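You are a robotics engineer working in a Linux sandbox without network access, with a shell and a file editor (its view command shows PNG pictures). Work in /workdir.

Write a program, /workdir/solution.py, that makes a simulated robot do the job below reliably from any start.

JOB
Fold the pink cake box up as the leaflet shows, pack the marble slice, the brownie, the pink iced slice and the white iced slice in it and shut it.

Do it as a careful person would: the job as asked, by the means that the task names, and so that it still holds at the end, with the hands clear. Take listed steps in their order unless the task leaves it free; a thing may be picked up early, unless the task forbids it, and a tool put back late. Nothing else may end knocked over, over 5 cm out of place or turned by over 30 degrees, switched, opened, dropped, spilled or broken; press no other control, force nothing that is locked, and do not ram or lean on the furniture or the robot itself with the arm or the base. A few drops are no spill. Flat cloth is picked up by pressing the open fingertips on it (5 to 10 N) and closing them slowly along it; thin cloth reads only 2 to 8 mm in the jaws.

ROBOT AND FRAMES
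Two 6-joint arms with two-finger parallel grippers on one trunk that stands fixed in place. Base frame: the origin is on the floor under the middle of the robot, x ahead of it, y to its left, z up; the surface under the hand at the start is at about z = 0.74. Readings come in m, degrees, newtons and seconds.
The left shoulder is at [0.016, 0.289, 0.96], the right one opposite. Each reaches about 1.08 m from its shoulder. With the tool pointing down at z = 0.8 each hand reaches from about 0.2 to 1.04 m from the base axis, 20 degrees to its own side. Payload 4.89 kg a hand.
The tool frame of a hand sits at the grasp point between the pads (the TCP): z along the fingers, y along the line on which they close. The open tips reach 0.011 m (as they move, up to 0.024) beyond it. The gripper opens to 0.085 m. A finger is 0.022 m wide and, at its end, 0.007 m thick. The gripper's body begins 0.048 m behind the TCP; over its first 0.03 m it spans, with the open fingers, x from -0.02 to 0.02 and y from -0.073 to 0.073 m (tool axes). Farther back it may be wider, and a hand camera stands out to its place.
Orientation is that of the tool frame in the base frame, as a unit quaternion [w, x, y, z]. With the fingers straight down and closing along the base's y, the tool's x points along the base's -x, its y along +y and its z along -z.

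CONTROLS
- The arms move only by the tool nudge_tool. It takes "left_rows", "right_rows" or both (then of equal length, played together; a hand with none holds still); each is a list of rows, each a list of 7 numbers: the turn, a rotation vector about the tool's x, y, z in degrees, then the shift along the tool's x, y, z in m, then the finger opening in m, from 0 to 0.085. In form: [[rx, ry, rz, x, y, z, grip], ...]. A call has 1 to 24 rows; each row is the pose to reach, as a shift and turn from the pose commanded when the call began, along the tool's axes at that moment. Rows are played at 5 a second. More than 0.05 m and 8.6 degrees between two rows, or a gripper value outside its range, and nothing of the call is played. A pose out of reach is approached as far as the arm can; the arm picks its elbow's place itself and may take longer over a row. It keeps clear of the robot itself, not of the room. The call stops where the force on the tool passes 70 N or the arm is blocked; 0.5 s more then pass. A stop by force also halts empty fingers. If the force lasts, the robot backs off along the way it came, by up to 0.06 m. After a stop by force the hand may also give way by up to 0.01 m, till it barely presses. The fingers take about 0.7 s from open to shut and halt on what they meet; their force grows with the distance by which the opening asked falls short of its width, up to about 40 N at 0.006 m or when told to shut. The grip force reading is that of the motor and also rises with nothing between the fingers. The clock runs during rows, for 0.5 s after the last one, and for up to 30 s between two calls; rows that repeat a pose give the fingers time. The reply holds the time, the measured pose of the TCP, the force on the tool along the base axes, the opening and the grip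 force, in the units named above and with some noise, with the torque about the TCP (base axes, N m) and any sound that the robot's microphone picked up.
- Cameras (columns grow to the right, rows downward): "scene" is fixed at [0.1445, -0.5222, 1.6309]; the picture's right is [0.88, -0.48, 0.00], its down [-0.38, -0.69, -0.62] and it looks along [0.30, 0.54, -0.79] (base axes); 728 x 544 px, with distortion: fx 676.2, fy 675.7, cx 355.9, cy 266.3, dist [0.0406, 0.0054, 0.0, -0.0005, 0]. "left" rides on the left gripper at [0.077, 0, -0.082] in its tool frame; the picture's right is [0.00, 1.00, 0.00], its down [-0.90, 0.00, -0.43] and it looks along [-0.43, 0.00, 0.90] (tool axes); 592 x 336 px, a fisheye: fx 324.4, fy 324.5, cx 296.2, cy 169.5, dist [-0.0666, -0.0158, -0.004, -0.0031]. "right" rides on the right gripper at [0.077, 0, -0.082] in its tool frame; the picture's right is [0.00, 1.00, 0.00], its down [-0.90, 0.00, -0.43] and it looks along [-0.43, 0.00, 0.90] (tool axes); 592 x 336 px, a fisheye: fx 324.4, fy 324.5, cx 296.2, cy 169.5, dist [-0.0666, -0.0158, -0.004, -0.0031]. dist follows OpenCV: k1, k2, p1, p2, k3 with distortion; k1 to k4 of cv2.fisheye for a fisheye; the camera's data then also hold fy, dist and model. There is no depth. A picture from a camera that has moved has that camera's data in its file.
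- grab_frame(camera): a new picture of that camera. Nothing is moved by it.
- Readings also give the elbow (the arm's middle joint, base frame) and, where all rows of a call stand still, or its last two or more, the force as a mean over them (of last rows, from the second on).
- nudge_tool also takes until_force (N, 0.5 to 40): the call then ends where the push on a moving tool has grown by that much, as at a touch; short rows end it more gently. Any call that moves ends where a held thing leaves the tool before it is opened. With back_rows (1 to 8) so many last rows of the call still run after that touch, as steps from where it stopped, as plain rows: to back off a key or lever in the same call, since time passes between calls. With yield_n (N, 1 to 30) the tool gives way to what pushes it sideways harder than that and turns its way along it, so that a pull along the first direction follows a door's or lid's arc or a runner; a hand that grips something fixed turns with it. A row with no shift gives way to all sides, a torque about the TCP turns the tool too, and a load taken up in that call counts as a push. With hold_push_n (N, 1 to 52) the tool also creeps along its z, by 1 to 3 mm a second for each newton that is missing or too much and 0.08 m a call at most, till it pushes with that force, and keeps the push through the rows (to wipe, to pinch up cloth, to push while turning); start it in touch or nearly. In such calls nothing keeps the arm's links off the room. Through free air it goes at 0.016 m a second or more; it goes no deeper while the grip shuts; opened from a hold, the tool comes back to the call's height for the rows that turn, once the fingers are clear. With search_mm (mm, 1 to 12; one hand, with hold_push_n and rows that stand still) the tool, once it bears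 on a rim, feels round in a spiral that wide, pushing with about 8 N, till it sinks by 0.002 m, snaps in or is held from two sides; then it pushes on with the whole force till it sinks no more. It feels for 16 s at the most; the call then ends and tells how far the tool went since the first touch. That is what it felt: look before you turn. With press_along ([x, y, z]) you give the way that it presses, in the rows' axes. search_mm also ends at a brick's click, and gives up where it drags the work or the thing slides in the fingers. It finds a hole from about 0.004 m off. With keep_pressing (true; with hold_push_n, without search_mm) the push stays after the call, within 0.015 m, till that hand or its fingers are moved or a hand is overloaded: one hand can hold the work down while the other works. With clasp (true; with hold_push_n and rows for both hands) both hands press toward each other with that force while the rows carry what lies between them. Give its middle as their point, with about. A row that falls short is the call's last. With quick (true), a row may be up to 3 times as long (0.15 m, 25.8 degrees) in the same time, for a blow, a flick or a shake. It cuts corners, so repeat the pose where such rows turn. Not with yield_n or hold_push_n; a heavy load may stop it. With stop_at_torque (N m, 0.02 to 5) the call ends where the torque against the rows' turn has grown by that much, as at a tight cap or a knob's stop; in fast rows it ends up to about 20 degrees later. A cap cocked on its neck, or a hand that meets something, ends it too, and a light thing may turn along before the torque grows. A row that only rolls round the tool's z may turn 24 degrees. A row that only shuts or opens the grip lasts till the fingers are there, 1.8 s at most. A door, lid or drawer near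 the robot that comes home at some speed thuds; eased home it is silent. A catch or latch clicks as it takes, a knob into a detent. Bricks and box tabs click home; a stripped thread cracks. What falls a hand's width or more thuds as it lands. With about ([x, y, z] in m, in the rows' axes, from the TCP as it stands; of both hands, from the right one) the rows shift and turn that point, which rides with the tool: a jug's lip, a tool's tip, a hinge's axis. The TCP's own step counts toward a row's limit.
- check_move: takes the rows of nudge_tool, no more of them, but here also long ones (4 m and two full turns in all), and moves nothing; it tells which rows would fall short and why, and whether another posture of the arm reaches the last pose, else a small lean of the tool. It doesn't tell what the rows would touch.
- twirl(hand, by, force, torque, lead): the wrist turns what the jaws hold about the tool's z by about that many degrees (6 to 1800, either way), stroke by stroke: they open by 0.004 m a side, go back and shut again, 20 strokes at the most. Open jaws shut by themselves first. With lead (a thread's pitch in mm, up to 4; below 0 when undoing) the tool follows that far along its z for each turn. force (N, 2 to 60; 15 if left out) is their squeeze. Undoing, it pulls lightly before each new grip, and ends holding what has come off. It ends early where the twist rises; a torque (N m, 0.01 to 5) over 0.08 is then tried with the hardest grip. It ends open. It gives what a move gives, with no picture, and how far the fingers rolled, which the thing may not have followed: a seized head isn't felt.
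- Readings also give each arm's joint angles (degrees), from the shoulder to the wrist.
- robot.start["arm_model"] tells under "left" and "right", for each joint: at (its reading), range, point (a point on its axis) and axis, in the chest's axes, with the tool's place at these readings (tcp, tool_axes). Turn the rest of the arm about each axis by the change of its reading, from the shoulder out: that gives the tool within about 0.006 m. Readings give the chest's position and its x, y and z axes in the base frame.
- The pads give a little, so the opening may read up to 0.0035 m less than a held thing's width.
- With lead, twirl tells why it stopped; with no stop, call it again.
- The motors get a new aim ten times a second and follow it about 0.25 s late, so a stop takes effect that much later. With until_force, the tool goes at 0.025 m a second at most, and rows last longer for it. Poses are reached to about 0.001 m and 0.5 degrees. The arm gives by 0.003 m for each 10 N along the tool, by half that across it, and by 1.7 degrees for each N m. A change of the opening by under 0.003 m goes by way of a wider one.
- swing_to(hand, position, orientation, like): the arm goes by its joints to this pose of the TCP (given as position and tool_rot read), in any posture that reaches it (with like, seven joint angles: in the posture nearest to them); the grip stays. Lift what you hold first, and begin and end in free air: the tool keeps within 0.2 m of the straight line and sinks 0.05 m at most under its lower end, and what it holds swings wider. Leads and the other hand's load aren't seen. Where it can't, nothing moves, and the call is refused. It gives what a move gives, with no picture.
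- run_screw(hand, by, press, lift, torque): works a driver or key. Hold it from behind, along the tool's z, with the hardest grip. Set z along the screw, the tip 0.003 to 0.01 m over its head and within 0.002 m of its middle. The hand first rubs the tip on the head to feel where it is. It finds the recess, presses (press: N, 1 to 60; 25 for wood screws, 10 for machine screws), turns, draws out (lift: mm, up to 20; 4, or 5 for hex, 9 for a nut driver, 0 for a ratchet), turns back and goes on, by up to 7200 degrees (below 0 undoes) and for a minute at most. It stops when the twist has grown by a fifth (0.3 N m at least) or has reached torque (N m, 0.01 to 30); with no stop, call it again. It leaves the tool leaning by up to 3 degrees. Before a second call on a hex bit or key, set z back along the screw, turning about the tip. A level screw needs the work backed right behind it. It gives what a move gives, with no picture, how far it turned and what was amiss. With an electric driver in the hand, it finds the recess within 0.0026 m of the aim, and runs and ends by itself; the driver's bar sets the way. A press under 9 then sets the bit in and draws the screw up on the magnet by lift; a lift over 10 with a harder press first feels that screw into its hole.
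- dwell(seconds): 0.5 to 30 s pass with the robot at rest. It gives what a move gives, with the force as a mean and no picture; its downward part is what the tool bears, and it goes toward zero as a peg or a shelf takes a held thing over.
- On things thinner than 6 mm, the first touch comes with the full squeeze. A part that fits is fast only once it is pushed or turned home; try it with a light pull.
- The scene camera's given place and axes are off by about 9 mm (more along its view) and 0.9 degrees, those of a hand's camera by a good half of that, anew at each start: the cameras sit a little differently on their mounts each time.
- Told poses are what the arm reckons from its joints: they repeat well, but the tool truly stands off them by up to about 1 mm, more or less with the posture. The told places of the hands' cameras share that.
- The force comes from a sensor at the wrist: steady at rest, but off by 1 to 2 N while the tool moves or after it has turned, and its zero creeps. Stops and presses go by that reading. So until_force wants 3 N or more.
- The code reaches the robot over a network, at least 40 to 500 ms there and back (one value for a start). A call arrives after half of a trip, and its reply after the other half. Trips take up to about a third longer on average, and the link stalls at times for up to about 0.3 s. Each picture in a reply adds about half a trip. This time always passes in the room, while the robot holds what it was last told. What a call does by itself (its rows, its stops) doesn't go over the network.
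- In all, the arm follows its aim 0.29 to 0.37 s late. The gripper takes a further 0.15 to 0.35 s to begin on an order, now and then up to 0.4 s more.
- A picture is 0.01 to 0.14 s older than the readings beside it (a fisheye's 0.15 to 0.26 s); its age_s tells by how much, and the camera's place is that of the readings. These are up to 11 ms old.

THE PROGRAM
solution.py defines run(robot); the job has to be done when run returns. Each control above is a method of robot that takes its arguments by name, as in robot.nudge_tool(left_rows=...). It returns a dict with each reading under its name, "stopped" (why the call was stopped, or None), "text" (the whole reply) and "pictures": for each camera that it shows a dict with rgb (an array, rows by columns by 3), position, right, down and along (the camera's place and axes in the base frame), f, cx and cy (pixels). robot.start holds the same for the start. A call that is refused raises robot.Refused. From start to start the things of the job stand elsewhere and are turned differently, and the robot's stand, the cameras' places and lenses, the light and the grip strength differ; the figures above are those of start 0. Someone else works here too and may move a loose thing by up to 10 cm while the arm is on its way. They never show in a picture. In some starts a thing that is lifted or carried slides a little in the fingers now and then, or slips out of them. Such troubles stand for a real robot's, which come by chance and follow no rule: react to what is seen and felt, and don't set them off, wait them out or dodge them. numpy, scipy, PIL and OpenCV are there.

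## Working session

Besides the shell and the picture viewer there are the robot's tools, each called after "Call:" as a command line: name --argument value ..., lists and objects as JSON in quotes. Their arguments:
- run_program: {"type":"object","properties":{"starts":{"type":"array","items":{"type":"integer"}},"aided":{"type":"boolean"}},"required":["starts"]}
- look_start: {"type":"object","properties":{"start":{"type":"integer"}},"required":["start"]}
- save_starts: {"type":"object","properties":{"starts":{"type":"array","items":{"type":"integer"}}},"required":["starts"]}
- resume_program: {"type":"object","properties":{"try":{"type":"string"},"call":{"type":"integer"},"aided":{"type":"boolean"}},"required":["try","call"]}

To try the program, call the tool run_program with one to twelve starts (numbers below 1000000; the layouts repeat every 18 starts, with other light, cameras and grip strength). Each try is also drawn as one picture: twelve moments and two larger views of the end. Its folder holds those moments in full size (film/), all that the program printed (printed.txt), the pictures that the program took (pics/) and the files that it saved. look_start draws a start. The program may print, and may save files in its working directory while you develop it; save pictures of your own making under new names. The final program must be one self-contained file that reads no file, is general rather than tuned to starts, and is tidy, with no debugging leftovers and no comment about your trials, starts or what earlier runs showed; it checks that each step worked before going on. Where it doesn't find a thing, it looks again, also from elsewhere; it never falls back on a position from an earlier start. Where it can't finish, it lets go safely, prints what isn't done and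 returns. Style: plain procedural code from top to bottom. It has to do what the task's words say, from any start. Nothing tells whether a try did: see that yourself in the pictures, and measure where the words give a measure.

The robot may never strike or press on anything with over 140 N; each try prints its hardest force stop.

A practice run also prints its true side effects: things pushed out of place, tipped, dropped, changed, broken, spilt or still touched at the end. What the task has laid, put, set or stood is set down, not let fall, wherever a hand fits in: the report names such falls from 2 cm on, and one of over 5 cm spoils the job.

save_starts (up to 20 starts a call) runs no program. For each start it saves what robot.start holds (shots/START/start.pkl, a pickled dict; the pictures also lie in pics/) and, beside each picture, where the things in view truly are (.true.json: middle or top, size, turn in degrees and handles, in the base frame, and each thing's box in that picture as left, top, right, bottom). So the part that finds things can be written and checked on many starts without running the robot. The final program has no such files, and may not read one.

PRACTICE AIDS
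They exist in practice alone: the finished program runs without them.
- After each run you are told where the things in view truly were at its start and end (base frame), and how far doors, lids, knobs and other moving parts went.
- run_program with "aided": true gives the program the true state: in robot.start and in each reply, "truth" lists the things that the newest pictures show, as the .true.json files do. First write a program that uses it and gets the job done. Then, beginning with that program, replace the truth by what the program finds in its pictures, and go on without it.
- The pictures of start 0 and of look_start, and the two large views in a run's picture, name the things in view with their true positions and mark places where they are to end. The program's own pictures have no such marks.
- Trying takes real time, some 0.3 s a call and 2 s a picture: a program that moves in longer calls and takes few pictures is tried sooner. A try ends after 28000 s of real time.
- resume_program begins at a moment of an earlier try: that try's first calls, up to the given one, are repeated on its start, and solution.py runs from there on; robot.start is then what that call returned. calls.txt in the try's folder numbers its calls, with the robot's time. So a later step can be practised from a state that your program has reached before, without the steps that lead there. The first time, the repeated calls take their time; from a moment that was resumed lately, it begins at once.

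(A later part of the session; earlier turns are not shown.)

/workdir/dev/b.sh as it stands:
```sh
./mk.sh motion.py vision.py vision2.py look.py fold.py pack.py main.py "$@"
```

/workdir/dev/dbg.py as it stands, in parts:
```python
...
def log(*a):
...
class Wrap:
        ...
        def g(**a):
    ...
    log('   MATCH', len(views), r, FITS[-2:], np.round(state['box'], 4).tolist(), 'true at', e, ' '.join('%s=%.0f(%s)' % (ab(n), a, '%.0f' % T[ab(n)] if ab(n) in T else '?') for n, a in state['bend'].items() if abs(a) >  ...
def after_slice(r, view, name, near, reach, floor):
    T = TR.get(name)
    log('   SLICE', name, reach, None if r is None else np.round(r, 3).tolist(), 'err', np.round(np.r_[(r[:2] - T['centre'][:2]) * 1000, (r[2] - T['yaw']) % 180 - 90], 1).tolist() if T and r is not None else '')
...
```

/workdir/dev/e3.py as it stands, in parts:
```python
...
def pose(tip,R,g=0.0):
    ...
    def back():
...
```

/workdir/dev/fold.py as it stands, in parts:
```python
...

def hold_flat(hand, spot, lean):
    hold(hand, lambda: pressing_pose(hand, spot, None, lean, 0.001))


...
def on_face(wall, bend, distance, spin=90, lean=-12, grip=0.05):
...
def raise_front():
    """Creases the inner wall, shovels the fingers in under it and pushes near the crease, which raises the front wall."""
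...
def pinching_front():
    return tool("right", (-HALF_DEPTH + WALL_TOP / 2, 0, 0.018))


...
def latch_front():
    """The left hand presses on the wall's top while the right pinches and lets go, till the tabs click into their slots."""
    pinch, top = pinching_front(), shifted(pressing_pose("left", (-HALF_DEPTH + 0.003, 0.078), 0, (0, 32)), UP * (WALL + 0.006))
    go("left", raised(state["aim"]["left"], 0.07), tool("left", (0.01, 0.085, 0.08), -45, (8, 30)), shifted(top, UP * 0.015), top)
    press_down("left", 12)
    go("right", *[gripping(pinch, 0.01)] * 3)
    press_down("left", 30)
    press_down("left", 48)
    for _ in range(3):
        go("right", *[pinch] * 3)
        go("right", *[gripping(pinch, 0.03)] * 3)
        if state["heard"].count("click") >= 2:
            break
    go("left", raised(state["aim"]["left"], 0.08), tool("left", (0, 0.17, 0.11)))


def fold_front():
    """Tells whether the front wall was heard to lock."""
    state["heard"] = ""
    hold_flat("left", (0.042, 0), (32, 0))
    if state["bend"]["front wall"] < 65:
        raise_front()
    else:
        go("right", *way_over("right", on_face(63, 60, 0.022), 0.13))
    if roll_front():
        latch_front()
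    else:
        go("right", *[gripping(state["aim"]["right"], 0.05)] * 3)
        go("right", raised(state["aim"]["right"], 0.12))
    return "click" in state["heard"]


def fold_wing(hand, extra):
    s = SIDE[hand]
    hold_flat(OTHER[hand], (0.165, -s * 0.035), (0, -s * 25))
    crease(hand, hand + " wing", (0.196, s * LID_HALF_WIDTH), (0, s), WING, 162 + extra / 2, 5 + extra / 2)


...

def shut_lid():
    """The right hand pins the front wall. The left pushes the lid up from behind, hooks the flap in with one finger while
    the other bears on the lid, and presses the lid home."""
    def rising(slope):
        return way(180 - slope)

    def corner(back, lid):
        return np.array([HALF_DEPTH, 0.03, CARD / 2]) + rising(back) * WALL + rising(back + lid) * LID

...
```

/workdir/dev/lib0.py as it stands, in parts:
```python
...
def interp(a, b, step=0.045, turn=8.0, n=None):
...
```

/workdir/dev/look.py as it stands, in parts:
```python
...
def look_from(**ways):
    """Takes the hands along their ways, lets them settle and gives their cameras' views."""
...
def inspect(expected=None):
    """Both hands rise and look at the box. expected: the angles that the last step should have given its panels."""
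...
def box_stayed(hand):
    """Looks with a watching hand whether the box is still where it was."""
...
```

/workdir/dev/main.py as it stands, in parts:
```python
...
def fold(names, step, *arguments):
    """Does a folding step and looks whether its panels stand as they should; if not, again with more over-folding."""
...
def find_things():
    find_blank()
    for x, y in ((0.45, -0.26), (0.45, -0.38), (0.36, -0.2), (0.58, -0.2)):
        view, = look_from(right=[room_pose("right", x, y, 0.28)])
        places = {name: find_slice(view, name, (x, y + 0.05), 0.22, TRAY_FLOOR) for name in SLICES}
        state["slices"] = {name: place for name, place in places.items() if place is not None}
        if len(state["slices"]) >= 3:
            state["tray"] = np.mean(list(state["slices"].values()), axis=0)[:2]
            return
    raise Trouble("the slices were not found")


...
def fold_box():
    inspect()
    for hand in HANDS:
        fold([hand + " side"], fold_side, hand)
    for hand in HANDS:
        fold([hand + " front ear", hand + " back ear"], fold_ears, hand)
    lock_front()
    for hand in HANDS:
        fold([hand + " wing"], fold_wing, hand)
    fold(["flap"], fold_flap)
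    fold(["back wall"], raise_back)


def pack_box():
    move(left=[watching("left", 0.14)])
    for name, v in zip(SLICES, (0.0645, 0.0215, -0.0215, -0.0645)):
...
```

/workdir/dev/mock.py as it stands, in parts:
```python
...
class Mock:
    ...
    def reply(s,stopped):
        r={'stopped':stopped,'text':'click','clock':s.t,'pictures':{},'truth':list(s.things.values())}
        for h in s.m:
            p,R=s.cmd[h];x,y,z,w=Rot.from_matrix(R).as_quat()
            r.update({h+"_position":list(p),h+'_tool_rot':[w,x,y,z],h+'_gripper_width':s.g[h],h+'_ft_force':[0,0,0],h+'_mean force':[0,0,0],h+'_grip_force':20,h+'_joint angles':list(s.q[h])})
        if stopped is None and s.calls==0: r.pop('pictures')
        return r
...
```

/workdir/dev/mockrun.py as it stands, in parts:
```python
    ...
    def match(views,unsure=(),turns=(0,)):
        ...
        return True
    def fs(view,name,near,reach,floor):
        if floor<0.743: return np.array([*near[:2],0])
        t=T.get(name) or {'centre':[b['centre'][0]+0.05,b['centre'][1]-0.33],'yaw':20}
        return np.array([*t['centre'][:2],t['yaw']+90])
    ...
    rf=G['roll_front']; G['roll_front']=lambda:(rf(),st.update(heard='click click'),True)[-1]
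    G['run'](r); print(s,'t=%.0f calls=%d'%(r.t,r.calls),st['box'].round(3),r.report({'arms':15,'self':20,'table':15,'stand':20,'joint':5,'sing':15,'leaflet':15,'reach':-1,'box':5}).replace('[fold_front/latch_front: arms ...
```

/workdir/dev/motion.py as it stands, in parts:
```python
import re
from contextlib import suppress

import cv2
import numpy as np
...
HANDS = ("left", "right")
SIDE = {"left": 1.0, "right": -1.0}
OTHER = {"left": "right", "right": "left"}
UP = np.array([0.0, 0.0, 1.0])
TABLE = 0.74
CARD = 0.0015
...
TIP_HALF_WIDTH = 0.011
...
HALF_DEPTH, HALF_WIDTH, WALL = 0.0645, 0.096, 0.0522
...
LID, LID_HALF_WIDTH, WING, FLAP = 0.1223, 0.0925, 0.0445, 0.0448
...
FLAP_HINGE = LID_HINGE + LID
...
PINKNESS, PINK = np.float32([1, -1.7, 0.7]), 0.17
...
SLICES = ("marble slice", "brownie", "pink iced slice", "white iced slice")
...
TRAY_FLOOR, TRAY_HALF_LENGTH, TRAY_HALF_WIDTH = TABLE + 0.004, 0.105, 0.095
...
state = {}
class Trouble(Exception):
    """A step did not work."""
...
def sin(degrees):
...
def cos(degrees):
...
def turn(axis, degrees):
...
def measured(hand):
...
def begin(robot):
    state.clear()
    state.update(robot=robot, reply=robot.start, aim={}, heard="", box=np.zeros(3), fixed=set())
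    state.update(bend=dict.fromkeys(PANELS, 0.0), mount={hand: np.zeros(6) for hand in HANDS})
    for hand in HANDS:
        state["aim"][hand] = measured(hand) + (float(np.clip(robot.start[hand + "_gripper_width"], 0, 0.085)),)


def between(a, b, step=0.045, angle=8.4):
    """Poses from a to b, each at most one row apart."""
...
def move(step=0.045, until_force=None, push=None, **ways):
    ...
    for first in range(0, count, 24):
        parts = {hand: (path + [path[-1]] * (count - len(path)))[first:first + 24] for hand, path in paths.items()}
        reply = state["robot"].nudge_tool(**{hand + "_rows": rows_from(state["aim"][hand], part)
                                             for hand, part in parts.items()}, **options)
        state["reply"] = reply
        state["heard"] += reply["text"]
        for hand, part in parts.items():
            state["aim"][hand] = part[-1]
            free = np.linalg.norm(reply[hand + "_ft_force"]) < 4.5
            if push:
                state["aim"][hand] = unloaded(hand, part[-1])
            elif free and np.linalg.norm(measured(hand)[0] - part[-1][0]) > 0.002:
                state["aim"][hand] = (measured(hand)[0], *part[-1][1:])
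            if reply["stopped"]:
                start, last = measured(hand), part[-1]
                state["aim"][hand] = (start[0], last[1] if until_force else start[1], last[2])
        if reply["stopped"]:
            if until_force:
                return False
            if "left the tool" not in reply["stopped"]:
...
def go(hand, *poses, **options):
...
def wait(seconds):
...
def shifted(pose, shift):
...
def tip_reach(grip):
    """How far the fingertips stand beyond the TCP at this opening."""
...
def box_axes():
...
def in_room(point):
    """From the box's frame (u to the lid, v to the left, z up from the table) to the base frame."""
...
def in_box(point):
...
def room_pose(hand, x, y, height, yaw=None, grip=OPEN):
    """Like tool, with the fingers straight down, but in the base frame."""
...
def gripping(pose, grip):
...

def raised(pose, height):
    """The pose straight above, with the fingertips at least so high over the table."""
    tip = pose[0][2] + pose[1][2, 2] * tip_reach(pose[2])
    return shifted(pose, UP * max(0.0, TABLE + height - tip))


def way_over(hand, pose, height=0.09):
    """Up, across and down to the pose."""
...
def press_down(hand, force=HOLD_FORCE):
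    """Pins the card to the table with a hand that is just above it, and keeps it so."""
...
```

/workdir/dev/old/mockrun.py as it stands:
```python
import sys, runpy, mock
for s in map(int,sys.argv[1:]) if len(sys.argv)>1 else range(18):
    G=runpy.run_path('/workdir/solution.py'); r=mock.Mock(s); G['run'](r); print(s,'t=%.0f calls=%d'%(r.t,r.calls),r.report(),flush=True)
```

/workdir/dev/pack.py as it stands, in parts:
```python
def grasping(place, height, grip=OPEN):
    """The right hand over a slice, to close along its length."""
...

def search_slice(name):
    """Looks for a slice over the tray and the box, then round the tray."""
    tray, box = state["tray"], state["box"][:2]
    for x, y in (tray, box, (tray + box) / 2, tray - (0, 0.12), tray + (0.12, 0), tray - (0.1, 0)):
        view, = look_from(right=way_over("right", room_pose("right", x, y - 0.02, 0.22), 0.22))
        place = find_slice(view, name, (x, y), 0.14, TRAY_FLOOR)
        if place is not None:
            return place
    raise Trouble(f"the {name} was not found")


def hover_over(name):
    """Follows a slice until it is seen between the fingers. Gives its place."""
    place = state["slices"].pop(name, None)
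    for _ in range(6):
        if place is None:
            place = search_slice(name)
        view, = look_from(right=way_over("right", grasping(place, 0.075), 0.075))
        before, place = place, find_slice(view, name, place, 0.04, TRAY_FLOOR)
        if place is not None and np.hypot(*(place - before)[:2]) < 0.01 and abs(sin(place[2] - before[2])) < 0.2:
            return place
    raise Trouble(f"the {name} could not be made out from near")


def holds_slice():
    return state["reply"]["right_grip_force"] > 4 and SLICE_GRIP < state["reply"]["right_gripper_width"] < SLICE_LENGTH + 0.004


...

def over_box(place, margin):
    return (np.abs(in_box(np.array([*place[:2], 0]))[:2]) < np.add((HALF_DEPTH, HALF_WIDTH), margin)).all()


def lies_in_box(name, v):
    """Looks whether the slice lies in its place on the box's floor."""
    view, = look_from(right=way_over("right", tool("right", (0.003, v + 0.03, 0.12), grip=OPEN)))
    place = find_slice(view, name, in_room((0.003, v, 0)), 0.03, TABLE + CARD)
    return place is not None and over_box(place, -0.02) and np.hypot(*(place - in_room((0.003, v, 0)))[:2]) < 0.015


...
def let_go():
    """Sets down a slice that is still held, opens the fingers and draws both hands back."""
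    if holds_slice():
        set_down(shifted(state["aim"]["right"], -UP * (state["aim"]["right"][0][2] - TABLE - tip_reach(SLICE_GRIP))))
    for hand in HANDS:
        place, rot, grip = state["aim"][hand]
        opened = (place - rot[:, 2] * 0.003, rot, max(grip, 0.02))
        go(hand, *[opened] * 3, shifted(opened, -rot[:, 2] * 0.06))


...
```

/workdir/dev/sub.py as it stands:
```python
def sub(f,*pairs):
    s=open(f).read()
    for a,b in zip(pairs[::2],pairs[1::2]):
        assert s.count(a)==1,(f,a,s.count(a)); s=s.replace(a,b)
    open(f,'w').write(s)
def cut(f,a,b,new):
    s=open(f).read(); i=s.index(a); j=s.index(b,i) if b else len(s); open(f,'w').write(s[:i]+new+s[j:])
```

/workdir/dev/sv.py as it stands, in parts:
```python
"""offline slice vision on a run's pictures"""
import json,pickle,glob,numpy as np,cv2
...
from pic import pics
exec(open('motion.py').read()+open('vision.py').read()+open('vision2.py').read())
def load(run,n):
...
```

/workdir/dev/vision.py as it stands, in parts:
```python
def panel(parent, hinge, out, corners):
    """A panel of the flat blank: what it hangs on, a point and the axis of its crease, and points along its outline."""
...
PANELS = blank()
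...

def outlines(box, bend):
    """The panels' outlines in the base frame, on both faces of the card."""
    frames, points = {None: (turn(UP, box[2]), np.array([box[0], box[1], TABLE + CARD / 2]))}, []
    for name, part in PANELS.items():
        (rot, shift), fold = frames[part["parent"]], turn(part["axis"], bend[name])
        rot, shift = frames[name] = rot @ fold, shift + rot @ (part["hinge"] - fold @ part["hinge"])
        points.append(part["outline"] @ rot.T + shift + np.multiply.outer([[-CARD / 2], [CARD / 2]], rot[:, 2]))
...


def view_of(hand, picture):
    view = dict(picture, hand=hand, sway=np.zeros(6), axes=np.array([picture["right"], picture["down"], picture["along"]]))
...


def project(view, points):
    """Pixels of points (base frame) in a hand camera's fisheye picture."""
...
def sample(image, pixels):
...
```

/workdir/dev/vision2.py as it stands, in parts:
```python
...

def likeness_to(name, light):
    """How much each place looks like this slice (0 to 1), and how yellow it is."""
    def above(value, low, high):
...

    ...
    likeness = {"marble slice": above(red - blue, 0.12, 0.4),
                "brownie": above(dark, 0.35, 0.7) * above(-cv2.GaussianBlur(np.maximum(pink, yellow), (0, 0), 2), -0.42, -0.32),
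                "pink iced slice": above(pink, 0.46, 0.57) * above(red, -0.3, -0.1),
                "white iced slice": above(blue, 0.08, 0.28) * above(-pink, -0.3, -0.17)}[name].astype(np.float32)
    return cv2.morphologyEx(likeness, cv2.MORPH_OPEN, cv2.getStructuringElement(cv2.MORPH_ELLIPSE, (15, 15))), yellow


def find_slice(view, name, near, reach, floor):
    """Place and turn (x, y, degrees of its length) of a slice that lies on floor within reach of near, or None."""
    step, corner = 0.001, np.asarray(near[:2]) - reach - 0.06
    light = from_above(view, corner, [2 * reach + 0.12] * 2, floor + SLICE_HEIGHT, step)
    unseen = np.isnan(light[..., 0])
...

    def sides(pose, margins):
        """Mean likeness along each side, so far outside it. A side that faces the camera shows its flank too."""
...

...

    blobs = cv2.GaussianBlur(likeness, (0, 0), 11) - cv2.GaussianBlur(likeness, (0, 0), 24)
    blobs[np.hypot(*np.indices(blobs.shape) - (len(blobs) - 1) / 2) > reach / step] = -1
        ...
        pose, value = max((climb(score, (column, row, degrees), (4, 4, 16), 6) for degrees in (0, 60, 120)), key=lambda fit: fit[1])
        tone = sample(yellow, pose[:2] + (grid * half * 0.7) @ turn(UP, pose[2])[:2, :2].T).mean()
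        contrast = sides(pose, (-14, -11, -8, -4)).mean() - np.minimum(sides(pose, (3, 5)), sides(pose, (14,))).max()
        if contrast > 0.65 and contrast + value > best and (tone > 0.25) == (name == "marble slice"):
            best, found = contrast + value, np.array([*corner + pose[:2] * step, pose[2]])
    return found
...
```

```bash
cd /workdir/dev; cat > st1.py <<'E'
from sv import *
import os
state['mount']={h:np.zeros(6) for h in HANDS}
def col(v,p,r=0.004):
    P=np.array(p)+np.array([(a,b,0) for a in(-r,0,r) for b in(-r,0,r)]); q=project(v,P[None])
    if (q<4).any() or (q>np.array([588,332])).any(): return None
    return np.median(np.log(sample(v['rgb'].astype(np.float32),q)[0]+4),axis=0)
rows=[]
for s in sorted(map(int,os.listdir('../shots'))):
    S=pickle.load(open(f'../shots/{s}/start.pkl','rb')); T={}
    for c in('scene','left','right'):
        for t in json.load(open(f'../shots/{s}/pics/000_{c}.true.json'))['things']: T[t['name']]=t
    for h in HANDS:
        v=view_of(h,S['pictures'][h]); o={}
        for n in SLICES:
            if n in T: o[n[:5]]=col(v,np.array(T[n]['centre'])+[0,0,0.0115])
        if all(n in T for n in SLICES): o['tray']=col(v,np.mean([T[n]['centre'] for n in SLICES],0)-[0,0,0.0115])
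        o['box']=col(v,T['pink cake box lid']['centre'],0.02) if 'pink cake box lid' in T else None
        o={k:x for k,x in o.items() if x is not None}
        if 'pink ' in o or 'white' in o:
            f=lambda k,g:'%5.2f'%g(o[k]) if k in o else '  -  '
            t=o.get('tray'); rel=lambda k:(o[k]-t).round(2).tolist() if k in o and t is not None else '-'
            rows.append((s,h[0],f('pink ',lambda c:c@PINKNESS),f('box',lambda c:c@PINKNESS),f('tray',lambda c:c@PINKNESS),rel('white'),rel('brown'),rel('pink ')))
for r in rows: print(*[str(x).replace(', ',',') for x in r])
E
python3 st1.py
```

```text
0 l  0.74  0.41  0.02 [0.20000000298023224,0.23000000417232513,0.28999999165534973] [-1.309999942779541,-1.5399999618530273,-1.5700000524520874] [0.05999999865889549,-0.5299999713897705,-0.33000001311302185]
0 r  0.65  0.40  0.01 [0.23000000417232513,0.25,0.3199999928474426] [-1.1100000143051147,-1.25,-1.2300000190734863] [0.10000000149011612,-0.41999998688697815,-0.23999999463558197]
2 l  0.69  0.34 -0.04 [0.20999999344348907,0.23000000417232513,0.28999999165534973] [-1.2999999523162842,-1.5,-1.5299999713897705] [0.03999999910593033,-0.5600000023841858,-0.3700000047683716]
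2 r  0.66  0.33 -0.04 [0.17000000178813934,0.1899999976158142,0.23999999463558197] [-1.090000033378601,-1.2200000286102295,-1.2000000476837158] [0.019999999552965164,-0.550000011920929,-0.3700000047683716]
3 l  0.68  0.34 -0.03 [0.18000000715255737,0.20999999344348907,0.25999999046325684] [-1.2400000095367432,-1.440000057220459,-1.4700000286102295] [0.009999999776482582,-0.5600000023841858,-0.36000001430511475]
4 l  0.73  0.39   -   - - -
4 r  0.69  0.38   -   - - -
5 l  0.67  0.31   -   - - -
7 l  0.67  0.33 -0.03 [0.17000000178813934,0.20000000298023224,0.25] - [-0.019999999552965164,-0.5899999737739563,-0.4099999964237213]
8 l  0.69  0.32 -0.05 - [-1.2200000286102295,-1.4199999570846558,-1.4600000381469727] [0.10999999940395355,-0.49000000953674316,-0.2800000011920929]
8 r  0.66  0.38   -   - - -
9 l  0.75  0.40  0.01 [0.23000000417232513,0.25999999046325684,0.33000001311302185] [-1.2400000095367432,-1.4500000476837158,-1.440000057220459] [0.07000000029802322,-0.5199999809265137,-0.3199999928474426]
9 r   -    0.38 -0.01 [0.23000000417232513,0.25999999046325684,0.33000001311302185] [-1.25,-1.440000057220459,-1.4299999475479126] -
10 l  0.69  0.33 -0.04 - [-1.2100000381469727,-1.440000057220459,-1.5299999713897705] [0.05000000074505806,-0.550000011920929,-0.36000001430511475]
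11 l  0.74  0.37   -   - - -
13 l  0.71  0.36 -0.01 [0.1599999964237213,0.18000000715255737,0.25] [-1.2300000190734863,-1.4800000190734863,-1.5399999618530273] [0.07000000029802322,-0.5099999904632568,-0.3199999928474426]
13 r  0.73   -    0.03 [0.17000000178813934,0.20000000298023224,0.23999999463558197] [-1.059999942779541,-1.2000000476837158,-1.190000057220459] [0.05000000074505806,-0.5199999809265137,-0.3499999940395355]
14 l  0.74  0.40  0.00 [0.17000000178813934,0.1899999976158142,0.25999999046325684] [-1.2599999904632568,-1.5099999904632568,-1.5399999618530273] [-0.019999999552965164,-0.6200000047683716,-0.41999998688697815]
16 l  0.67  0.33 -0.02 [0.25999999046325684,0.30000001192092896,0.3499999940395355] - [0.03999999910593033,-0.5199999809265137,-0.3499999940395355]
17 l  0.72  0.39  0.03 [0.1599999964237213,0.1899999976158142,0.23999999463558197] [-1.2300000190734863,-1.440000057220459,-1.4800000190734863] [0.05999999865889549,-0.5,-0.33000001311302185]
17 r  0.65  0.36   -   - - -
1001 l  0.69  0.35 -0.04 [0.14000000059604645,0.17000000178813934,0.23000000417232513] [-1.2999999523162842,-1.5499999523162842,-1.590000033378601] [0.05999999865889549,-0.5400000214576721,-0.3400000035762787]
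1001 r  0.66  0.35   -   - - -
1003 l  0.72   -   -0.07 - - [3.6600000858306885,2.930000066757202,3.0199999809265137]
1003 r  0.65   -   -0.03 - [-1.0700000524520874,-1.190000057220459,-1.159999966621399] [0.10000000149011612,-0.46000000834465027,-0.28999999165534973]
1004 l  0.72  0.38 -0.02 [0.14000000059604645,0.17000000178813934,0.23000000417232513] [-1.2599999904632568,-1.4700000286102295,-1.5] [-0.0,-0.6000000238418579,-0.38999998569488525]
1005 l   -     -     -   - - -
1006 l  0.72  0.41   -   - - -
1007 l  0.69  0.37 -0.01 [0.18000000715255737,0.20000000298023224,0.25] [-1.309999942779541,-1.5499999523162842,-1.6100000143051147] [0.05000000074505806,-0.5199999809265137,-0.3499999940395355]
1007 r  0.65  0.35  0.00 [-0.30000001192092896,-0.4399999976158142,-0.75] [-1.0800000429153442,-1.2000000476837158,-1.1699999570846558] [0.05999999865889549,-0.4699999988079071,-0.30000001192092896]
1008 l  0.71  0.38  0.00 [0.23000000417232513,0.25,0.3100000023841858] [-1.2799999713897705,-1.4800000190734863,-1.5299999713897705] [0.07999999821186066,-0.5,-0.3100000023841858]
1008 r  0.57  0.33 -0.03 [0.2199999988079071,0.25,0.30000001192092896] [-1.0,-1.100000023841858,-1.0800000429153442] [0.10000000149011612,-0.38999998569488525,-0.23000000417232513]
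1009 l   -    0.38   -   - - -
1010 l  0.69  0.35 -0.00 [0.1599999964237213,0.20999999344348907,0.25] [-1.3300000429153442,-1.5700000524520874,-1.6200000047683716] [-0.019999999552965164,-0.5799999833106995,-0.4000000059604645]
1010 r  0.70  0.37  0.02 [0.17000000178813934,0.2199999988079071,0.27000001072883606] [-1.0399999618530273,-1.1699999570846558,-1.1299999952316284] [-0.009999999776482582,-0.5699999928474426,-0.3799999952316284]
1012 l  0.59   -     -   - - -
1013 l  0.09   -     -   - - -
1015 l   -    0.36   -   - - -
1015 r   -    0.35 -0.05 [0.20000000298023224,0.23000000417232513,0.28999999165534973] - -
1016 l  0.73  0.36 -0.02 - [-1.2899999618530273,-1.5,-1.5499999523162842] [0.07000000029802322,-0.5400000214576721,-0.33000001311302185]
1016 r  0.67  0.39 -0.01 [0.12999999523162842,0.1599999964237213,0.23000000417232513] [-0.8100000023841858,-0.8899999856948853,-0.8700000047683716] [0.10000000149011612,-0.4399999976158142,-0.25]
1017 l  0.72  0.35 -0.02 [0.23000000417232513,0.25999999046325684,0.3100000023841858] [-1.2100000381469727,-1.409999966621399,-1.4199999570846558] [0.05000000074505806,-0.550000011920929,-0.3400000035762787]
1017 r   -    0.36 -0.00 [0.23000000417232513,0.27000001072883606,0.3199999928474426] [-1.2899999618530273,-1.5499999523162842,-1.5499999523162842] -
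1018 l  0.65  0.38 -0.01 [0.12999999523162842,0.15000000596046448,0.20999999344348907] [-0.8899999856948853,-0.9700000286102295,-0.9300000071525574] [0.03999999910593033,-0.5,-0.3199999928474426]
1018 r  0.67  0.36 -0.02 [0.12999999523162842,0.1599999964237213,0.20999999344348907] [-0.7900000214576721,-0.8600000143051147,-0.8199999928474426] [0.05000000074505806,-0.5099999904632568,-0.3199999928474426]
1019 l  0.70  0.35 -0.03 [0.17000000178813934,0.1899999976158142,0.25] [-1.2200000286102295,-1.4600000381469727,-1.4900000095367432] [0.05000000074505806,-0.5400000214576721,-0.3400000035762787]
1019 r  0.63  0.33 -0.04 [0.18000000715255737,0.20999999344348907,0.27000001072883606] [-1.1699999570846558,-1.3300000429153442,-1.2999999523162842] [0.05999999865889549,-0.49000000953674316,-0.3199999928474426]
```

```bash
cd /workdir/dev; python3 - <<'E'
from sub import *
sub('vision2.py','def likeness_to(name, light):\n    """How much each place looks like this slice (0 to 1), and how yellow it is."""','def likeness_to(name, light, boxed):\n    """How much each place looks like this slice (0 to 1), and how yellow it is. boxed: the ground is pink as well."""',
'"brownie": above(dark, 0.35, 0.7)','"brownie": above(dark, 0.3, 0.55)',
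'above(pink, 0.46, 0.57) * above(red, -0.3, -0.1)','(above(pink + red / 2, 0.48, 0.6) if boxed else above(pink, 0.28, 0.44)) * above(red, -0.3, -0.1)',
'above(blue, 0.08, 0.28)','above(1.5 * blue - red / 2, 0.08, 0.24)',
'''def find_slice(view, name, near, reach, floor):
    """Place and turn (x, y, degrees of its length) of a slice that lies on floor within reach of near, or None."""
    step, corner = 0.001, np.asarray(near[:2]) - reach - 0.06
''','''def over_box(place, margin):
    return (np.abs(in_box(np.array([*place[:2], 0]))[:2]) < np.add((HALF_DEPTH, HALF_WIDTH), margin)).all()


def find_slice(view, name, near, reach):
    """Place and turn (x, y, degrees of its length) of a slice that lies within reach of near, or None."""
    step, corner, boxed = 0.001, np.asarray(near[:2]) - reach - 0.06, over_box(near, 0)
    floor = TABLE + CARD if boxed else TRAY_FLOOR
''','likeness_to(name, light)\n    half','likeness_to(name, light, boxed)\n    half',
'''        contrast = sides(pose, (-14, -11, -8, -4)).mean() - np.minimum(sides(pose, (3, 5)), sides(pose, (14,))).max()
        if contrast > 0.65 and contrast + value > best and (tone > 0.25) == (name == "marble slice"):
''','''        inside = sides(pose, (-14, -11, -8, -4)).mean()
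        contrast = inside - np.minimum(sides(pose, (3, 5)), sides(pose, (14,))).max()
        if contrast > max(0.5, 0.65 * inside) and contrast + value > best and (tone > 0.25) == (name == "marble slice"):
''')
sub('pack.py',', 0.14, TRAY_FLOOR)',', 0.14)',', 0.04, TRAY_FLOOR)',', 0.04)',', 0.03, TABLE + CARD)',', 0.03)','''def over_box(place, margin):
    return (np.abs(in_box(np.array([*place[:2], 0]))[:2]) < np.add((HALF_DEPTH, HALF_WIDTH), margin)).all()


''','')
sub('main.py',', 0.22, TRAY_FLOOR)',', 0.22)')
sub('dbg.py','near, reach, floor)','near, reach)')
sub('mockrun.py','def fs(view,name,near,reach,floor):\n        if floor<0.743:','def fs(view,name,near,reach):\n        if reach<0.035:')
E
cat > st2.py <<'E'
import sys,re
from sv import *
from multiprocessing import Pool
def job(run):
    L=open(f'/workdir/runs/{run}/log.txt').read().split('\n'); P={}; out=[]; items=[]; n=0
    for l in L:
        if re.search(r' pic right',l): n=int(l.split()[0])
        m=re.match(r'   SLICE (.*) (0\.\d+) (None|\[[^]]*\]) err ?(\[.*\])?',l)
        if m:
            name,reach=m[1],float(m[2])
            if m[3]!='None' and m[4]: P[name]=np.array(eval(m[3])[:2])-np.array(eval(m[4])[:2])/1000
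            items.append((n,name,reach,{k:p.copy() for k,p in P.items()}))
    first=[it for it in items if it[0]==items[0][0]][-1][3]; done=set(); errs=[]
    for n,name,reach,P in items:
        P={**first,**P}; v=load(run,n)
        if name in P:
            r=find_slice(v,name,P[name]+0.002,min(reach,0.14))
            if r is None or np.hypot(*(r[:2]-P[name]))>(0.004 if reach<0.05 else 0.009): out.append(f'MISS {n} {name[:5]} {reach} {None if r is None else ((r[:2]-P[name])*1000).round(1)}')
        if n in done: continue
        done.add(n)
        for nm in SLICES:
            for c in (np.mean(list(first.values()),0),state['box'][:2]):
                r=find_slice(v,nm,c,0.14)
                if r is not None and nm in P and np.hypot(*(r[:2]-P[nm]))>0.015: out.append(f'FALSE {n} {nm[:5]} {(in_box(np.r_[r[:2],0])[:2]*1000).round()}')
    return run,len(items),out
for r in Pool(8).map(job,sys.argv[1:]): print(*r)
E
nproc; time python3 st2.py 048_start23 048_start25 048_start26 048_start27 048_start20 040_start2 040_start5 040_start10 040_start1
```

```text
2
048_start23 14 ['FALSE 231 white [-118.    5.]', 'FALSE 234 white [  33. -245.]', 'FALSE 248 white [-101.  -34.]', 'FALSE 265 white [ 91. 116.]']
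048_start25 12 ['FALSE 215 white [-112.  -43.]', 'FALSE 232 white [ -94. -204.]', 'FALSE 246 white [ 87. 118.]', 'FALSE 249 white [-121.  -83.]', 'FALSE 263 white [-96. -80.]', 'FALSE 266 white [  17. -165.]']
048_start26 19 ['FALSE 216 brown [ 104. -117.]', 'FALSE 247 white [ 75. 123.]', 'FALSE 262 white [  77. -137.]', 'FALSE 268 brown [  75. -237.]']
048_start27 13 ['MISS 7 brown 0.22 [4.1 8. ]', 'FALSE 217 pink  [ 84. -33.]', 'FALSE 217 white [  16. -156.]', 'FALSE 234 pink  [ 25. -22.]', 'FALSE 237 pink  [ 11. -20.]', 'FALSE 251 white [ 82. 121.]', 'FALSE 254 brown [-213. -408.]', 'FALSE 268 white [ 91. 121.]']
048_start20 4 []
040_start2 4 ['MISS 7 brown 0.22 [-2.9 11.1]']
040_start5 4 []
040_start10 4 []
040_start1 21 ['FALSE 212 white [-112.  -22.]', 'FALSE 229 white [  90. -130.]', 'FALSE 246 white [ 82. 118.]', 'FALSE 263 white [ 91. 122.]', 'FALSE 266 white [ -90. -111.]', 'MISS 283 white 0.2 [ 87.9 -61. ]', 'FALSE 283 white [  83. -142.]', 'MISS 286 white 0.04 None', 'FALSE 286 white [-110. -121.]', 'MISS 289 white 0.2 [ 91.1 -60.6]', 'FALSE 289 white [  91. -129.]', 'MISS 292 white 0.04 None', 'MISS 295 white 0.2 [ 89.5 -60.1]', 'FALSE 298 white [-210. -263.]', 'FALSE 317 brown [  2. -38.]', 'FALSE 317 pink  [  1. -82.]']
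real	1m34.093s
user	2m50.225s
sys	0m6.059s
```

```bash
cd /workdir/dev; python3 - <<'E'
from sub import *
cut('vision2.py','    def sides(pose, margins):','    blobs = cv2','''    def sides(pose, margins, image=likeness):
        """The image's mean along each side, so far outside it. A side that faces the camera shows its flank too."""
        rot, flank = turn(UP, pose[2])[:2, :2].T, (below_camera - pose[:2]) * slant
        points = np.concatenate([rim * (half + margin) for margin in margins], axis=1) @ rot
        return sample(image, pose[:2] + points + flank * (normals @ rot @ flank > 0)[:, None, None]).mean(axis=1)

    def score(pose):
        return sides(pose, (-12, -8, -4, -2, -1)).mean() - sides(pose, (1, 2, 4)).mean()

    def is_slice(pose):
        """Whether it has the slice's tone and four sharp edges."""
        top = pose[:2] + (grid * half * 0.7) @ turn(UP, pose[2])[:2, :2].T
        edges = np.linalg.norm(sides(pose, (-3, -2), light) - sides(pose, (2, 3), light), axis=1)
        return ((sample(yellow, top).mean() > 0.25) == (name == "marble slice") and edges.min() > 0.14
                and (sample(light @ PINKNESS, top).mean() > 0.46) == (name == "pink iced slice"))

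''')
sub('vision2.py','''        tone = sample(yellow, pose[:2] + (grid * half * 0.7) @ turn(UP, pose[2])[:2, :2].T).mean()
''','','and (tone > 0.25) == (name == "marble slice"):\n            best','and is_slice(pose):\n            best')
cut('pack.py','def search_slice','def holds_slice','''def sightings(name):
    """Places where a slice may lie: where it was seen last, then what shows over the tray, over the box and round them."""
    if name in state["slices"]:
        yield state["slices"].pop(name)
    tray, box = state["tray"], state["box"][:2]
    for x, y in (tray, box, (tray + box) / 2, tray - (0, 0.12), tray + (0.12, 0), tray - (0.1, 0), tray):
        view, = look_from(right=way_over("right", room_pose("right", x, y - 0.02, 0.22), 0.22))
        place = find_slice(view, name, (x, y), 0.14)
        if place is not None:
            yield place


def hover_over(name):
    """Follows a slice until it is seen between the fingers. Gives its place."""
    for place, height in zip(sightings(name), cycle((0.075, 0.1, 0.125))):
        for _ in range(3):
            view, = look_from(right=way_over("right", grasping(place, height), height))
            before, place = place, find_slice(view, name, place, 0.04)
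            if place is None:
                break
            if np.hypot(*(place - before)[:2]) < 0.01 and abs(sin(place[2] - before[2])) < 0.2:
                return place
    raise Trouble(f"the {name} was not found")


''')
sub('motion.py','from contextlib import suppress\n','from contextlib import suppress\nfrom itertools import cycle\n')
E
sed -i 's/^for r in Pool(8)/for r in Pool(2)/' st2.py; time python3 st2.py 048_start23 048_start25 048_start26 048_start27 048_start20 040_start2 040_start5 040_start10 040_start1
```

```text
048_start23 14 []
048_start25 12 ['FALSE 266 white [  17. -165.]']
048_start26 19 ['FALSE 216 brown [ 104. -117.]', 'FALSE 268 brown [  75. -237.]']
048_start27 13 ['MISS 7 brown 0.22 [4.1 8. ]', 'FALSE 254 brown [-213. -408.]']
048_start20 4 []
040_start2 4 ['MISS 7 brown 0.22 [-2.9 11.1]']
040_start5 4 []
040_start10 4 []
040_start1 21 ['MISS 283 white 0.2 None', 'MISS 286 white 0.04 None', 'MISS 289 white 0.2 None', 'MISS 292 white 0.04 None', 'MISS 295 white 0.2 None', 'FALSE 317 pink  [  1. -82.]']
real	1m40.268s
user	2m31.328s
sys	0m5.300s
```

```bash
cd /workdir/dev; python3 - <<'E'
from sub import *
sub('motion.py','''            free = np.linalg.norm(reply[hand + "_ft_force"]) < 4.5
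''','''            free = np.linalg.norm(reply[hand + "_ft_force"]) < 4.5
            settled = len(part) > 2 and np.allclose(part[-1][0], part[-3][0])
''','''elif free and np.linalg.norm(measured(hand)[0] - part[-1][0]) > 0.002:''','''elif free and (settled or np.linalg.norm(measured(hand)[0] - part[-1][0]) > 0.002):''')
sub('fold.py','WALL_TOP / 2, 0, 0.018))','WALL_TOP / 2, 0, 0.013))',
'''    press_down("left", 30)
    press_down("left", 48)
    for _ in range(3):
        go("right", *[pinch] * 3)
        go("right", *[gripping(pinch, 0.03)] * 3)
''','''    for force in (24, 14, 32, 8):
        press_down("left", force)
        go("right", *[pinch] * 3)
        press_down("left", 46)
        go("right", *[gripping(pinch, 0.025)] * 3)
''','''    if state["bend"]["front wall"] < 65:
        raise_front()
    else:
        go("right", *way_over("right", on_face(63, 60, 0.022), 0.13))
''','''    if state["bend"]["front wall"] < 30:
        raise_front()
    else:
        go("right", *way_over("right", on_face(57, 50, 0.021), 0.13))
''')
E
./b.sh dbg.py; grep SAVED ../runs/048_start20/log.txt | tr '\n' ' '; grep SAVED ../runs/048_start23/log.txt | tr '\n' ' ';  grep SAVED ../runs/048_start27/log.txt | tr '\n' ' '; python3 res.py 'lock_front()' 048_start20:107
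```

```text
   SAVED 34    SAVED 38    SAVED 56    SAVED 75    SAVED 91    SAVED 107    SAVED 149    SAVED 186    SAVED 212    SAVED 238    SAVED 34    SAVED 38    SAVED 56    SAVED 74    SAVED 90    SAVED 106    SAVED 145    SAVED 163    SAVED 181    SAVED 199    SAVED 213    SAVED 292    SAVED 313    SAVED 34    SAVED 38    SAVED 56    SAVED 74    SAVED 90    SAVED 106    SAVED 145    SAVED 163    SAVED 181    SAVED 199    SAVED 213    SAVED 289    SAVED 310 
```

```bash
cd /workdir/dev; mkdir -p old/v48; cp *.py old/v48/; python3 - <<'E'
from sub import *
cut('vision.py','def outlines(box, bend):','def view_of','''def panel_frames(box, bend):
    """For each panel, the turn and shift that take it from the flat blank to where it stands in the base frame."""
    frames = {None: (turn(UP, box[2]), np.array([box[0], box[1], TABLE + CARD / 2]))}
    for name, part in PANELS.items():
        (rot, shift), fold = frames[part["parent"]], turn(part["axis"], bend[name])
        frames[name] = rot @ fold, shift + rot @ (part["hinge"] - fold @ part["hinge"])
    return frames


def outlines(box, bend):
    """The panels' outlines in the base frame, on both faces of the card."""
    frames, points = panel_frames(box, bend), []
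    for name, part in PANELS.items():
        rot, shift = frames[name]
        points.append(part["outline"] @ rot.T + shift + np.multiply.outer([[-CARD / 2], [CARD / 2]], rot[:, 2]))
    return np.concatenate(points, axis=1)


''')
sub('motion.py','''def raised(pose, height):''','''def backed(pose, distance):
    return shifted(pose, -pose[1][:, 2] * distance)


def raised(pose, height):''')
sub('pack.py','''        place, rot, grip = state["aim"][hand]
        opened = (place - rot[:, 2] * 0.003, rot, max(grip, 0.02))
        go(hand, *[opened] * 3, shifted(opened, -rot[:, 2] * 0.06))
''','''        release(hand, max(state["aim"][hand][2], 0.02))
''')
cut('fold.py','def fold_wing','def shut_lid','''def on_panel(name, tip, rot, angles=None):
    """Pose of shut fingers that is given in the flat blank and has moved with a panel. angles: if not as they are now."""
    turned, shift = panel_frames(state["box"], {**state["bend"], **(angles or {})})[name]
    return turned @ (tip - rot[:, 2] * tip_reach(0)) + shift, turned @ rot, 0.0


def pinching(hand, name, spot, slant, angles=None):
    """The jaws reach in over the flap's edge and close on a panel. slant: degrees of the wrist toward the hand's side."""
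    s = SIDE[hand]
    across, inward = np.array([-sin(slant), s * cos(slant), 0]), -np.array([cos(slant), s * sin(slant), 0])
    return on_panel(name, np.array([*spot, 0]), np.column_stack([across, np.cross(inward, across), inward]), angles)


def raise_back(extra):
    """The right hand tips the box by its front wall till the left can take the lid's corner and swing the back wall up."""
    def tipped(degrees):
        pivot, rot = in_room((-HALF_DEPTH, 0, 0)), turn(box_axes()[:, 1], -degrees)
        return pivot + rot @ (pinching_front()[0] - pivot), rot @ pinching_front()[1], 0.0

    def corner(back):
        return pinching("left", "lid", (0.205, 0.052), 58, {"back wall": back, "lid": 0})

    take("right", pinching_front)
    tip = np.linspace(0, max(0.0, 24 - 0.6 * state["bend"]["back wall"]), 5)
    go("right", *map(tipped, tip))
    ready = gripping(corner(36), 0.065)
    go("left", *way_over("left", backed(ready, 0.075), 0.2), ready)
    go("right", *map(tipped, tip[::-1]))
    go("left", *[corner(36)] * 4)
    go("left", *map(corner, np.linspace(36, 90, 10)))
    wait(5 + extra)
    go("left", *map(corner, np.linspace(90, 45, 8)))
    release("left")
    release("right")


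def fold_wing(hand, extra):
    """One hand holds the lid while the other gets under the wing's edge, pushes it far over and lets it back."""
    def at(a):
        def toward(angle):
            return np.array([0, s * cos(angle), sin(angle)])

        lean = np.clip(90 - a, 0, 35)
        corner = WING * toward(a) - np.interp(a, (55, 90), (0.014, 0.008)) * toward(max(a, 55)) + CARD * toward(a - 90)
        rot = turn((-s, 0, 0), lean) @ turn(UP, -90 * s) @ np.diag([-1.0, 1.0, -1.0])
        return on_panel("lid", (0.196, s * LID_HALF_WIDTH, 0) + corner + TIP_HALF_WIDTH * toward(-lean), rot)

    s, holder, angle = SIDE[hand], OTHER[hand], 162 + extra / 2
    spot, slant = ((0.218, 0.0), 0) if holder == "left" else ((0.202, -0.05), 52)
    take(holder, lambda: pinching(holder, "lid", spot, slant))
    start = state["bend"][hand + " wing"] - 20
    go(hand, *way_over(hand, shifted(at(start), box_axes()[:, 1] * s * 0.025), 0.22), at(start))
    go(hand, *map(at, np.linspace(start, angle, 20)))
    wait(5 + extra / 2)
    go(hand, *map(at, np.linspace(angle, 75, 6)), backed(at(75), 0.04))
    release(holder)


def fold_flap(extra):
    """The flap is creased only lightly: its spring against the front wall keeps the lid shut."""
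    def at(a):
        return pinching("left", "flap", (FLAP_HINGE + 0.015, 0.0), 0, {"flap": a})

    take("left", lambda: at(state["bend"]["flap"]))
    go("left", *map(at, np.linspace(state["bend"]["flap"], 124 + extra, 16)))
    wait(2)
    go("left", *map(at, np.linspace(124 + extra, 67, 8)))
    release("left")


''')
sub('fold.py','''def hold_flat(''','''def take(hand, place):
    """Pinches the card at place(), while the other hand watches that the box has not been moved."""
    for _ in range(4):
        pose = place()
        ready = gripping(pose, 0.045)
        go(hand, *way_over(hand, backed(ready, 0.07), 0.22))
        if box_stayed(OTHER[hand]):
            go(hand, ready, *[pose] * 4)
            if CARD / 2 < state["reply"][hand + "_gripper_width"] < 0.012:
                return
            release(hand)
        inspect()
    raise Trouble("the box could not be taken hold of")


def release(hand, opening=0.045):
    opened = gripping(state["aim"][hand], opening)
    go(hand, *[opened] * 3, backed(opened, 0.07))


def hold_flat(''')
sub('main.py','''    for hand in HANDS:
        fold([hand + " wing"], fold_wing, hand)
    fold(["flap"], fold_flap)
    fold(["back wall"], raise_back)
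''','''    fold(["back wall"], raise_back)
    for hand in HANDS:
        fold([hand + " wing"], fold_wing, hand)
    fold(["flap"], fold_flap)
''')
E
sed -n 96,114p mock.py; ./b.sh dbg.py
```

```text
    def nudge_tool(s,left_rows=None,right_rows=None,until_force=None,quick=False,**k):
        s.calls+=1;rows={h:r for h,r in (('left',left_rows),('right',right_rows)) if r};n=len(list(rows.values())[0]);assert n<=24
        c0=dict(s.cmd);stop=None
        if until_force: n=max(1,int(n*0.65));stop='the force on the tool changed by as much as was asked'
        for i in range(n):
            for h,r in rows.items():
                p=c0[h][0]+c0[h][1]@r[i][3:6];R=c0[h][1]@Rot.from_rotvec(np.radians(r[i][:3])).as_matrix()
                rv=np.degrees(Rot.from_matrix(s.cmd[h][1].T@R).as_rotvec());lim=3 if quick else 1
                assert np.linalg.norm(p-s.cmd[h][0])<=0.05*lim and np.linalg.norm(rv)<=(24 if np.hypot(*rv[:2])<1e-3 and np.linalg.norm(p-s.cmd[h][0])<1e-6 else 8.6*lim),(s.tag,i,h,p-s.cmd[h][0],rv)
                assert 0<=r[i][6]<=0.085
                s.cmd[h]=(p,R);s.g[h]=r[i][6];s.q[h],e,a=ik(s.m[h],s.q[h],p,R);s.rec('reach',-max(e*1000,a),h)
                if max(e*1000,a)>3 and not hasattr(s,'bad'): s.bad=1; print('FIRST',s.tag,s.calls,i,h,p.round(3),R[:,2].round(2),R[:,0].round(2),s.q[h].round())
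            s.check()
        s.t+=n*0.2+0.95;r=s.reply(stop)
        if k.get('hold_push_n') and 'press_along' in k:
            for h in rows: r[h+'_ft_force']=list(-s.cmd[h][1]@k['press_along']*k['hold_push_n']); r[h+'_position']=list(s.cmd[h][0]+s.cmd[h][1]@(np.array([.00015,.00015,.0003])*-np.array(k['press_along'])*k['hold_push_n']))
        return r
    def dwell(s,seconds): s.calls+=1;s.t+=seconds+0.9;return s.reply(None)
    def grab_frame(s,camera): s.t+=0.4;return {'pictures':{camera:None},'truth':list(s.things.values())}
```

```bash
cd /workdir/dev; sed -n 64,70p mock.py; sed -i "s/'_gripper_width'\]=s.g\[h\]/'_gripper_width']=max(s.g[h],0.002)/; s/'_gripper_width':s.g\[h\]/'_gripper_width':max(s.g[h],0.002)/" mock.py; grep -c "max(s.g" mock.py; sed -i "s/\.replace('\[fold_front\/latch_front: arms 2 (link-1-0.005\/knob)\] \[latch_front\/press_down: arms 3 (knob\/knob)\]','')/.replace('[fold_front\/latch_front: arms 12 (link-10.005\/knob)] [latch_front\/press_down: arms 12 (link-10.005\/knob)]','')/" mockrun.py; python3 mockrun.py 0 5 7 9 | cut -c1-900
```

```text
    def reply(s,stopped):
        r={'stopped':stopped,'text':'click','clock':s.t,'pictures':{},'truth':list(s.things.values())}
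        for h in s.m:
            p,R=s.cmd[h];x,y,z,w=Rot.from_matrix(R).as_quat()
            r.update({h+"_position":list(p),h+'_tool_rot':[w,x,y,z],h+'_gripper_width':s.g[h],h+'_ft_force':[0,0,0],h+'_mean force':[0,0,0],h+'_grip_force':20,h+'_joint angles':list(s.q[h])})
        if stopped is None and s.calls==0: r.pop('pictures')
        return r
1
FIRST fold_wing/take 129 6 left [0.705 0.14  0.975] [-0.71 -0.   -0.71] [ 0.  1. -0.] [ 10. 112.   0.   2. -66.  83. -83.]
0 t=499 calls=217 [0.466 0.14  0.   ] [inspect: reach -485 (left), self -58 (left), table -167 (leftbody), joint 0 (left2), sing 4 (left)] [hold/press_down: joint 0 (left5)]  [fold_wing/take: reach -135 (left), table -167 (leftbody), joint 0 (left2)] [fold_wing: table -167 (leftbody), joint 0 (left2)] [fold_wing/release: reach -135 (left), table -167 (leftbody), joint 0 (left2)] [fold_flap/take: reach -971 (left), joint 0 (left4)] [fold_flap: reach -1081 (left), arms -3 (w1/knob), self -65 (left), joint 0 (left4)] [fold_flap/release: reach -80 (left), joint 0 (left7)] [: reach -127 (left), joint 0 (left5)] [pack/hover_over: joint 0 (left5)] [pack/pick_slice: joint 0 (left5)] [pack/place_slice: joint 0 (left5)] [place_slice/set_down: joint 0 (left5)] [pack/lies_in_box: joint 0 (left5)] [shut_lid/hold: joint 0 (left5)] [shut_box/shut_lid: reach -244 (left), arms -2 (link-10.005/link1-0.005
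5 t=495 calls=217 [0.426 0.183 0.   ]  [fold_flap: table 12 (leftw2)] 
FIRST fold_wing/take 129 5 left [0.742 0.157 0.98 ] [-0.61 -0.03 -0.79] [-0.01  1.   -0.03] [  8. 112.   0.   2. -66.  83. -84.]
7 t=500 calls=217 [0.534 0.14  0.   ] [inspect: reach -535 (left), arms -74 (fore/body), self -67 (left), table -167 (leftbody), joint 0 (left2)] [hold/press_down: joint 0 (left2)]  [fold_wing/take: reach -143 (left), table -167 (leftbody), joint 0 (left2)] [fold_wing: table -167 (leftbody), joint 0 (left2)] [fold_wing/release: reach -135 (left), table -167 (leftbody), joint 0 (left2)] [fold_flap/take: reach -517 (left), joint 0 (left2)] [fold_flap: reach -406 (left), arms -80 (fore/body), joint 0 (left4)] [fold_flap/release: reach -63 (left), arms -82 (fore/body), joint 0 (left2)] [: reach -56 (left), joint 0 (left2)] [pack/hover_over: arms 11 (fore/knob), joint 0 (left1)] [pack/pick_slice: joint 0 (left1)] [pack/place_slice: joint 0 (left1)] [place_slice/set_down: joint 0 (left1)] [pack/lies_in_box: arms 11 (fore/knob), joint 0 (left1)] [shut_lid/hold: joint 0 (left2)] [shut_box/shut_l
FIRST fold_wing/take 129 6 left [0.772 0.23  0.975] [-0.71  0.   -0.71] [ 0.  1. -0.] [  3. 112.   0.   2. -66.  87. -88.]
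9 t=500 calls=217 [0.532 0.23  0.   ] [inspect: reach -461 (left), arms 14 (fore/knob), self -74 (left), table -168 (leftbody), joint 0 (left2), sing 8 (left)] [hold/press_down: arms 6 (elbow/link1-0.005), joint 0 (left2)]  [fold_wing/take: reach -135 (left), table -168 (leftbody), joint 0 (left2)] [fold_wing: table -168 (leftbody), joint 0 (left2)] [fold_wing/release: reach -135 (left), table -168 (leftbody), joint 0 (left2)] [fold_flap/take: reach -183 (left), table -167 (leftbody), joint 0 (left2)] [fold_flap: reach -513 (left), self -73 (left), table -168 (leftbody), joint 0 (left2)] [fold_flap/release: reach -461 (left), self -74 (left), joint 0 (left5)] [: reach -128 (left), joint 0 (left2)] [pack/hover_over: arms -69 (fore/body), joint 0 (left1)] [pack/pick_slice: joint 0 (left1)] [pack/place_slice: arms -42 (fore/w2), joint 0 (left1)] [place_slice/set_down: arms -41 (fore/w2), jo
```

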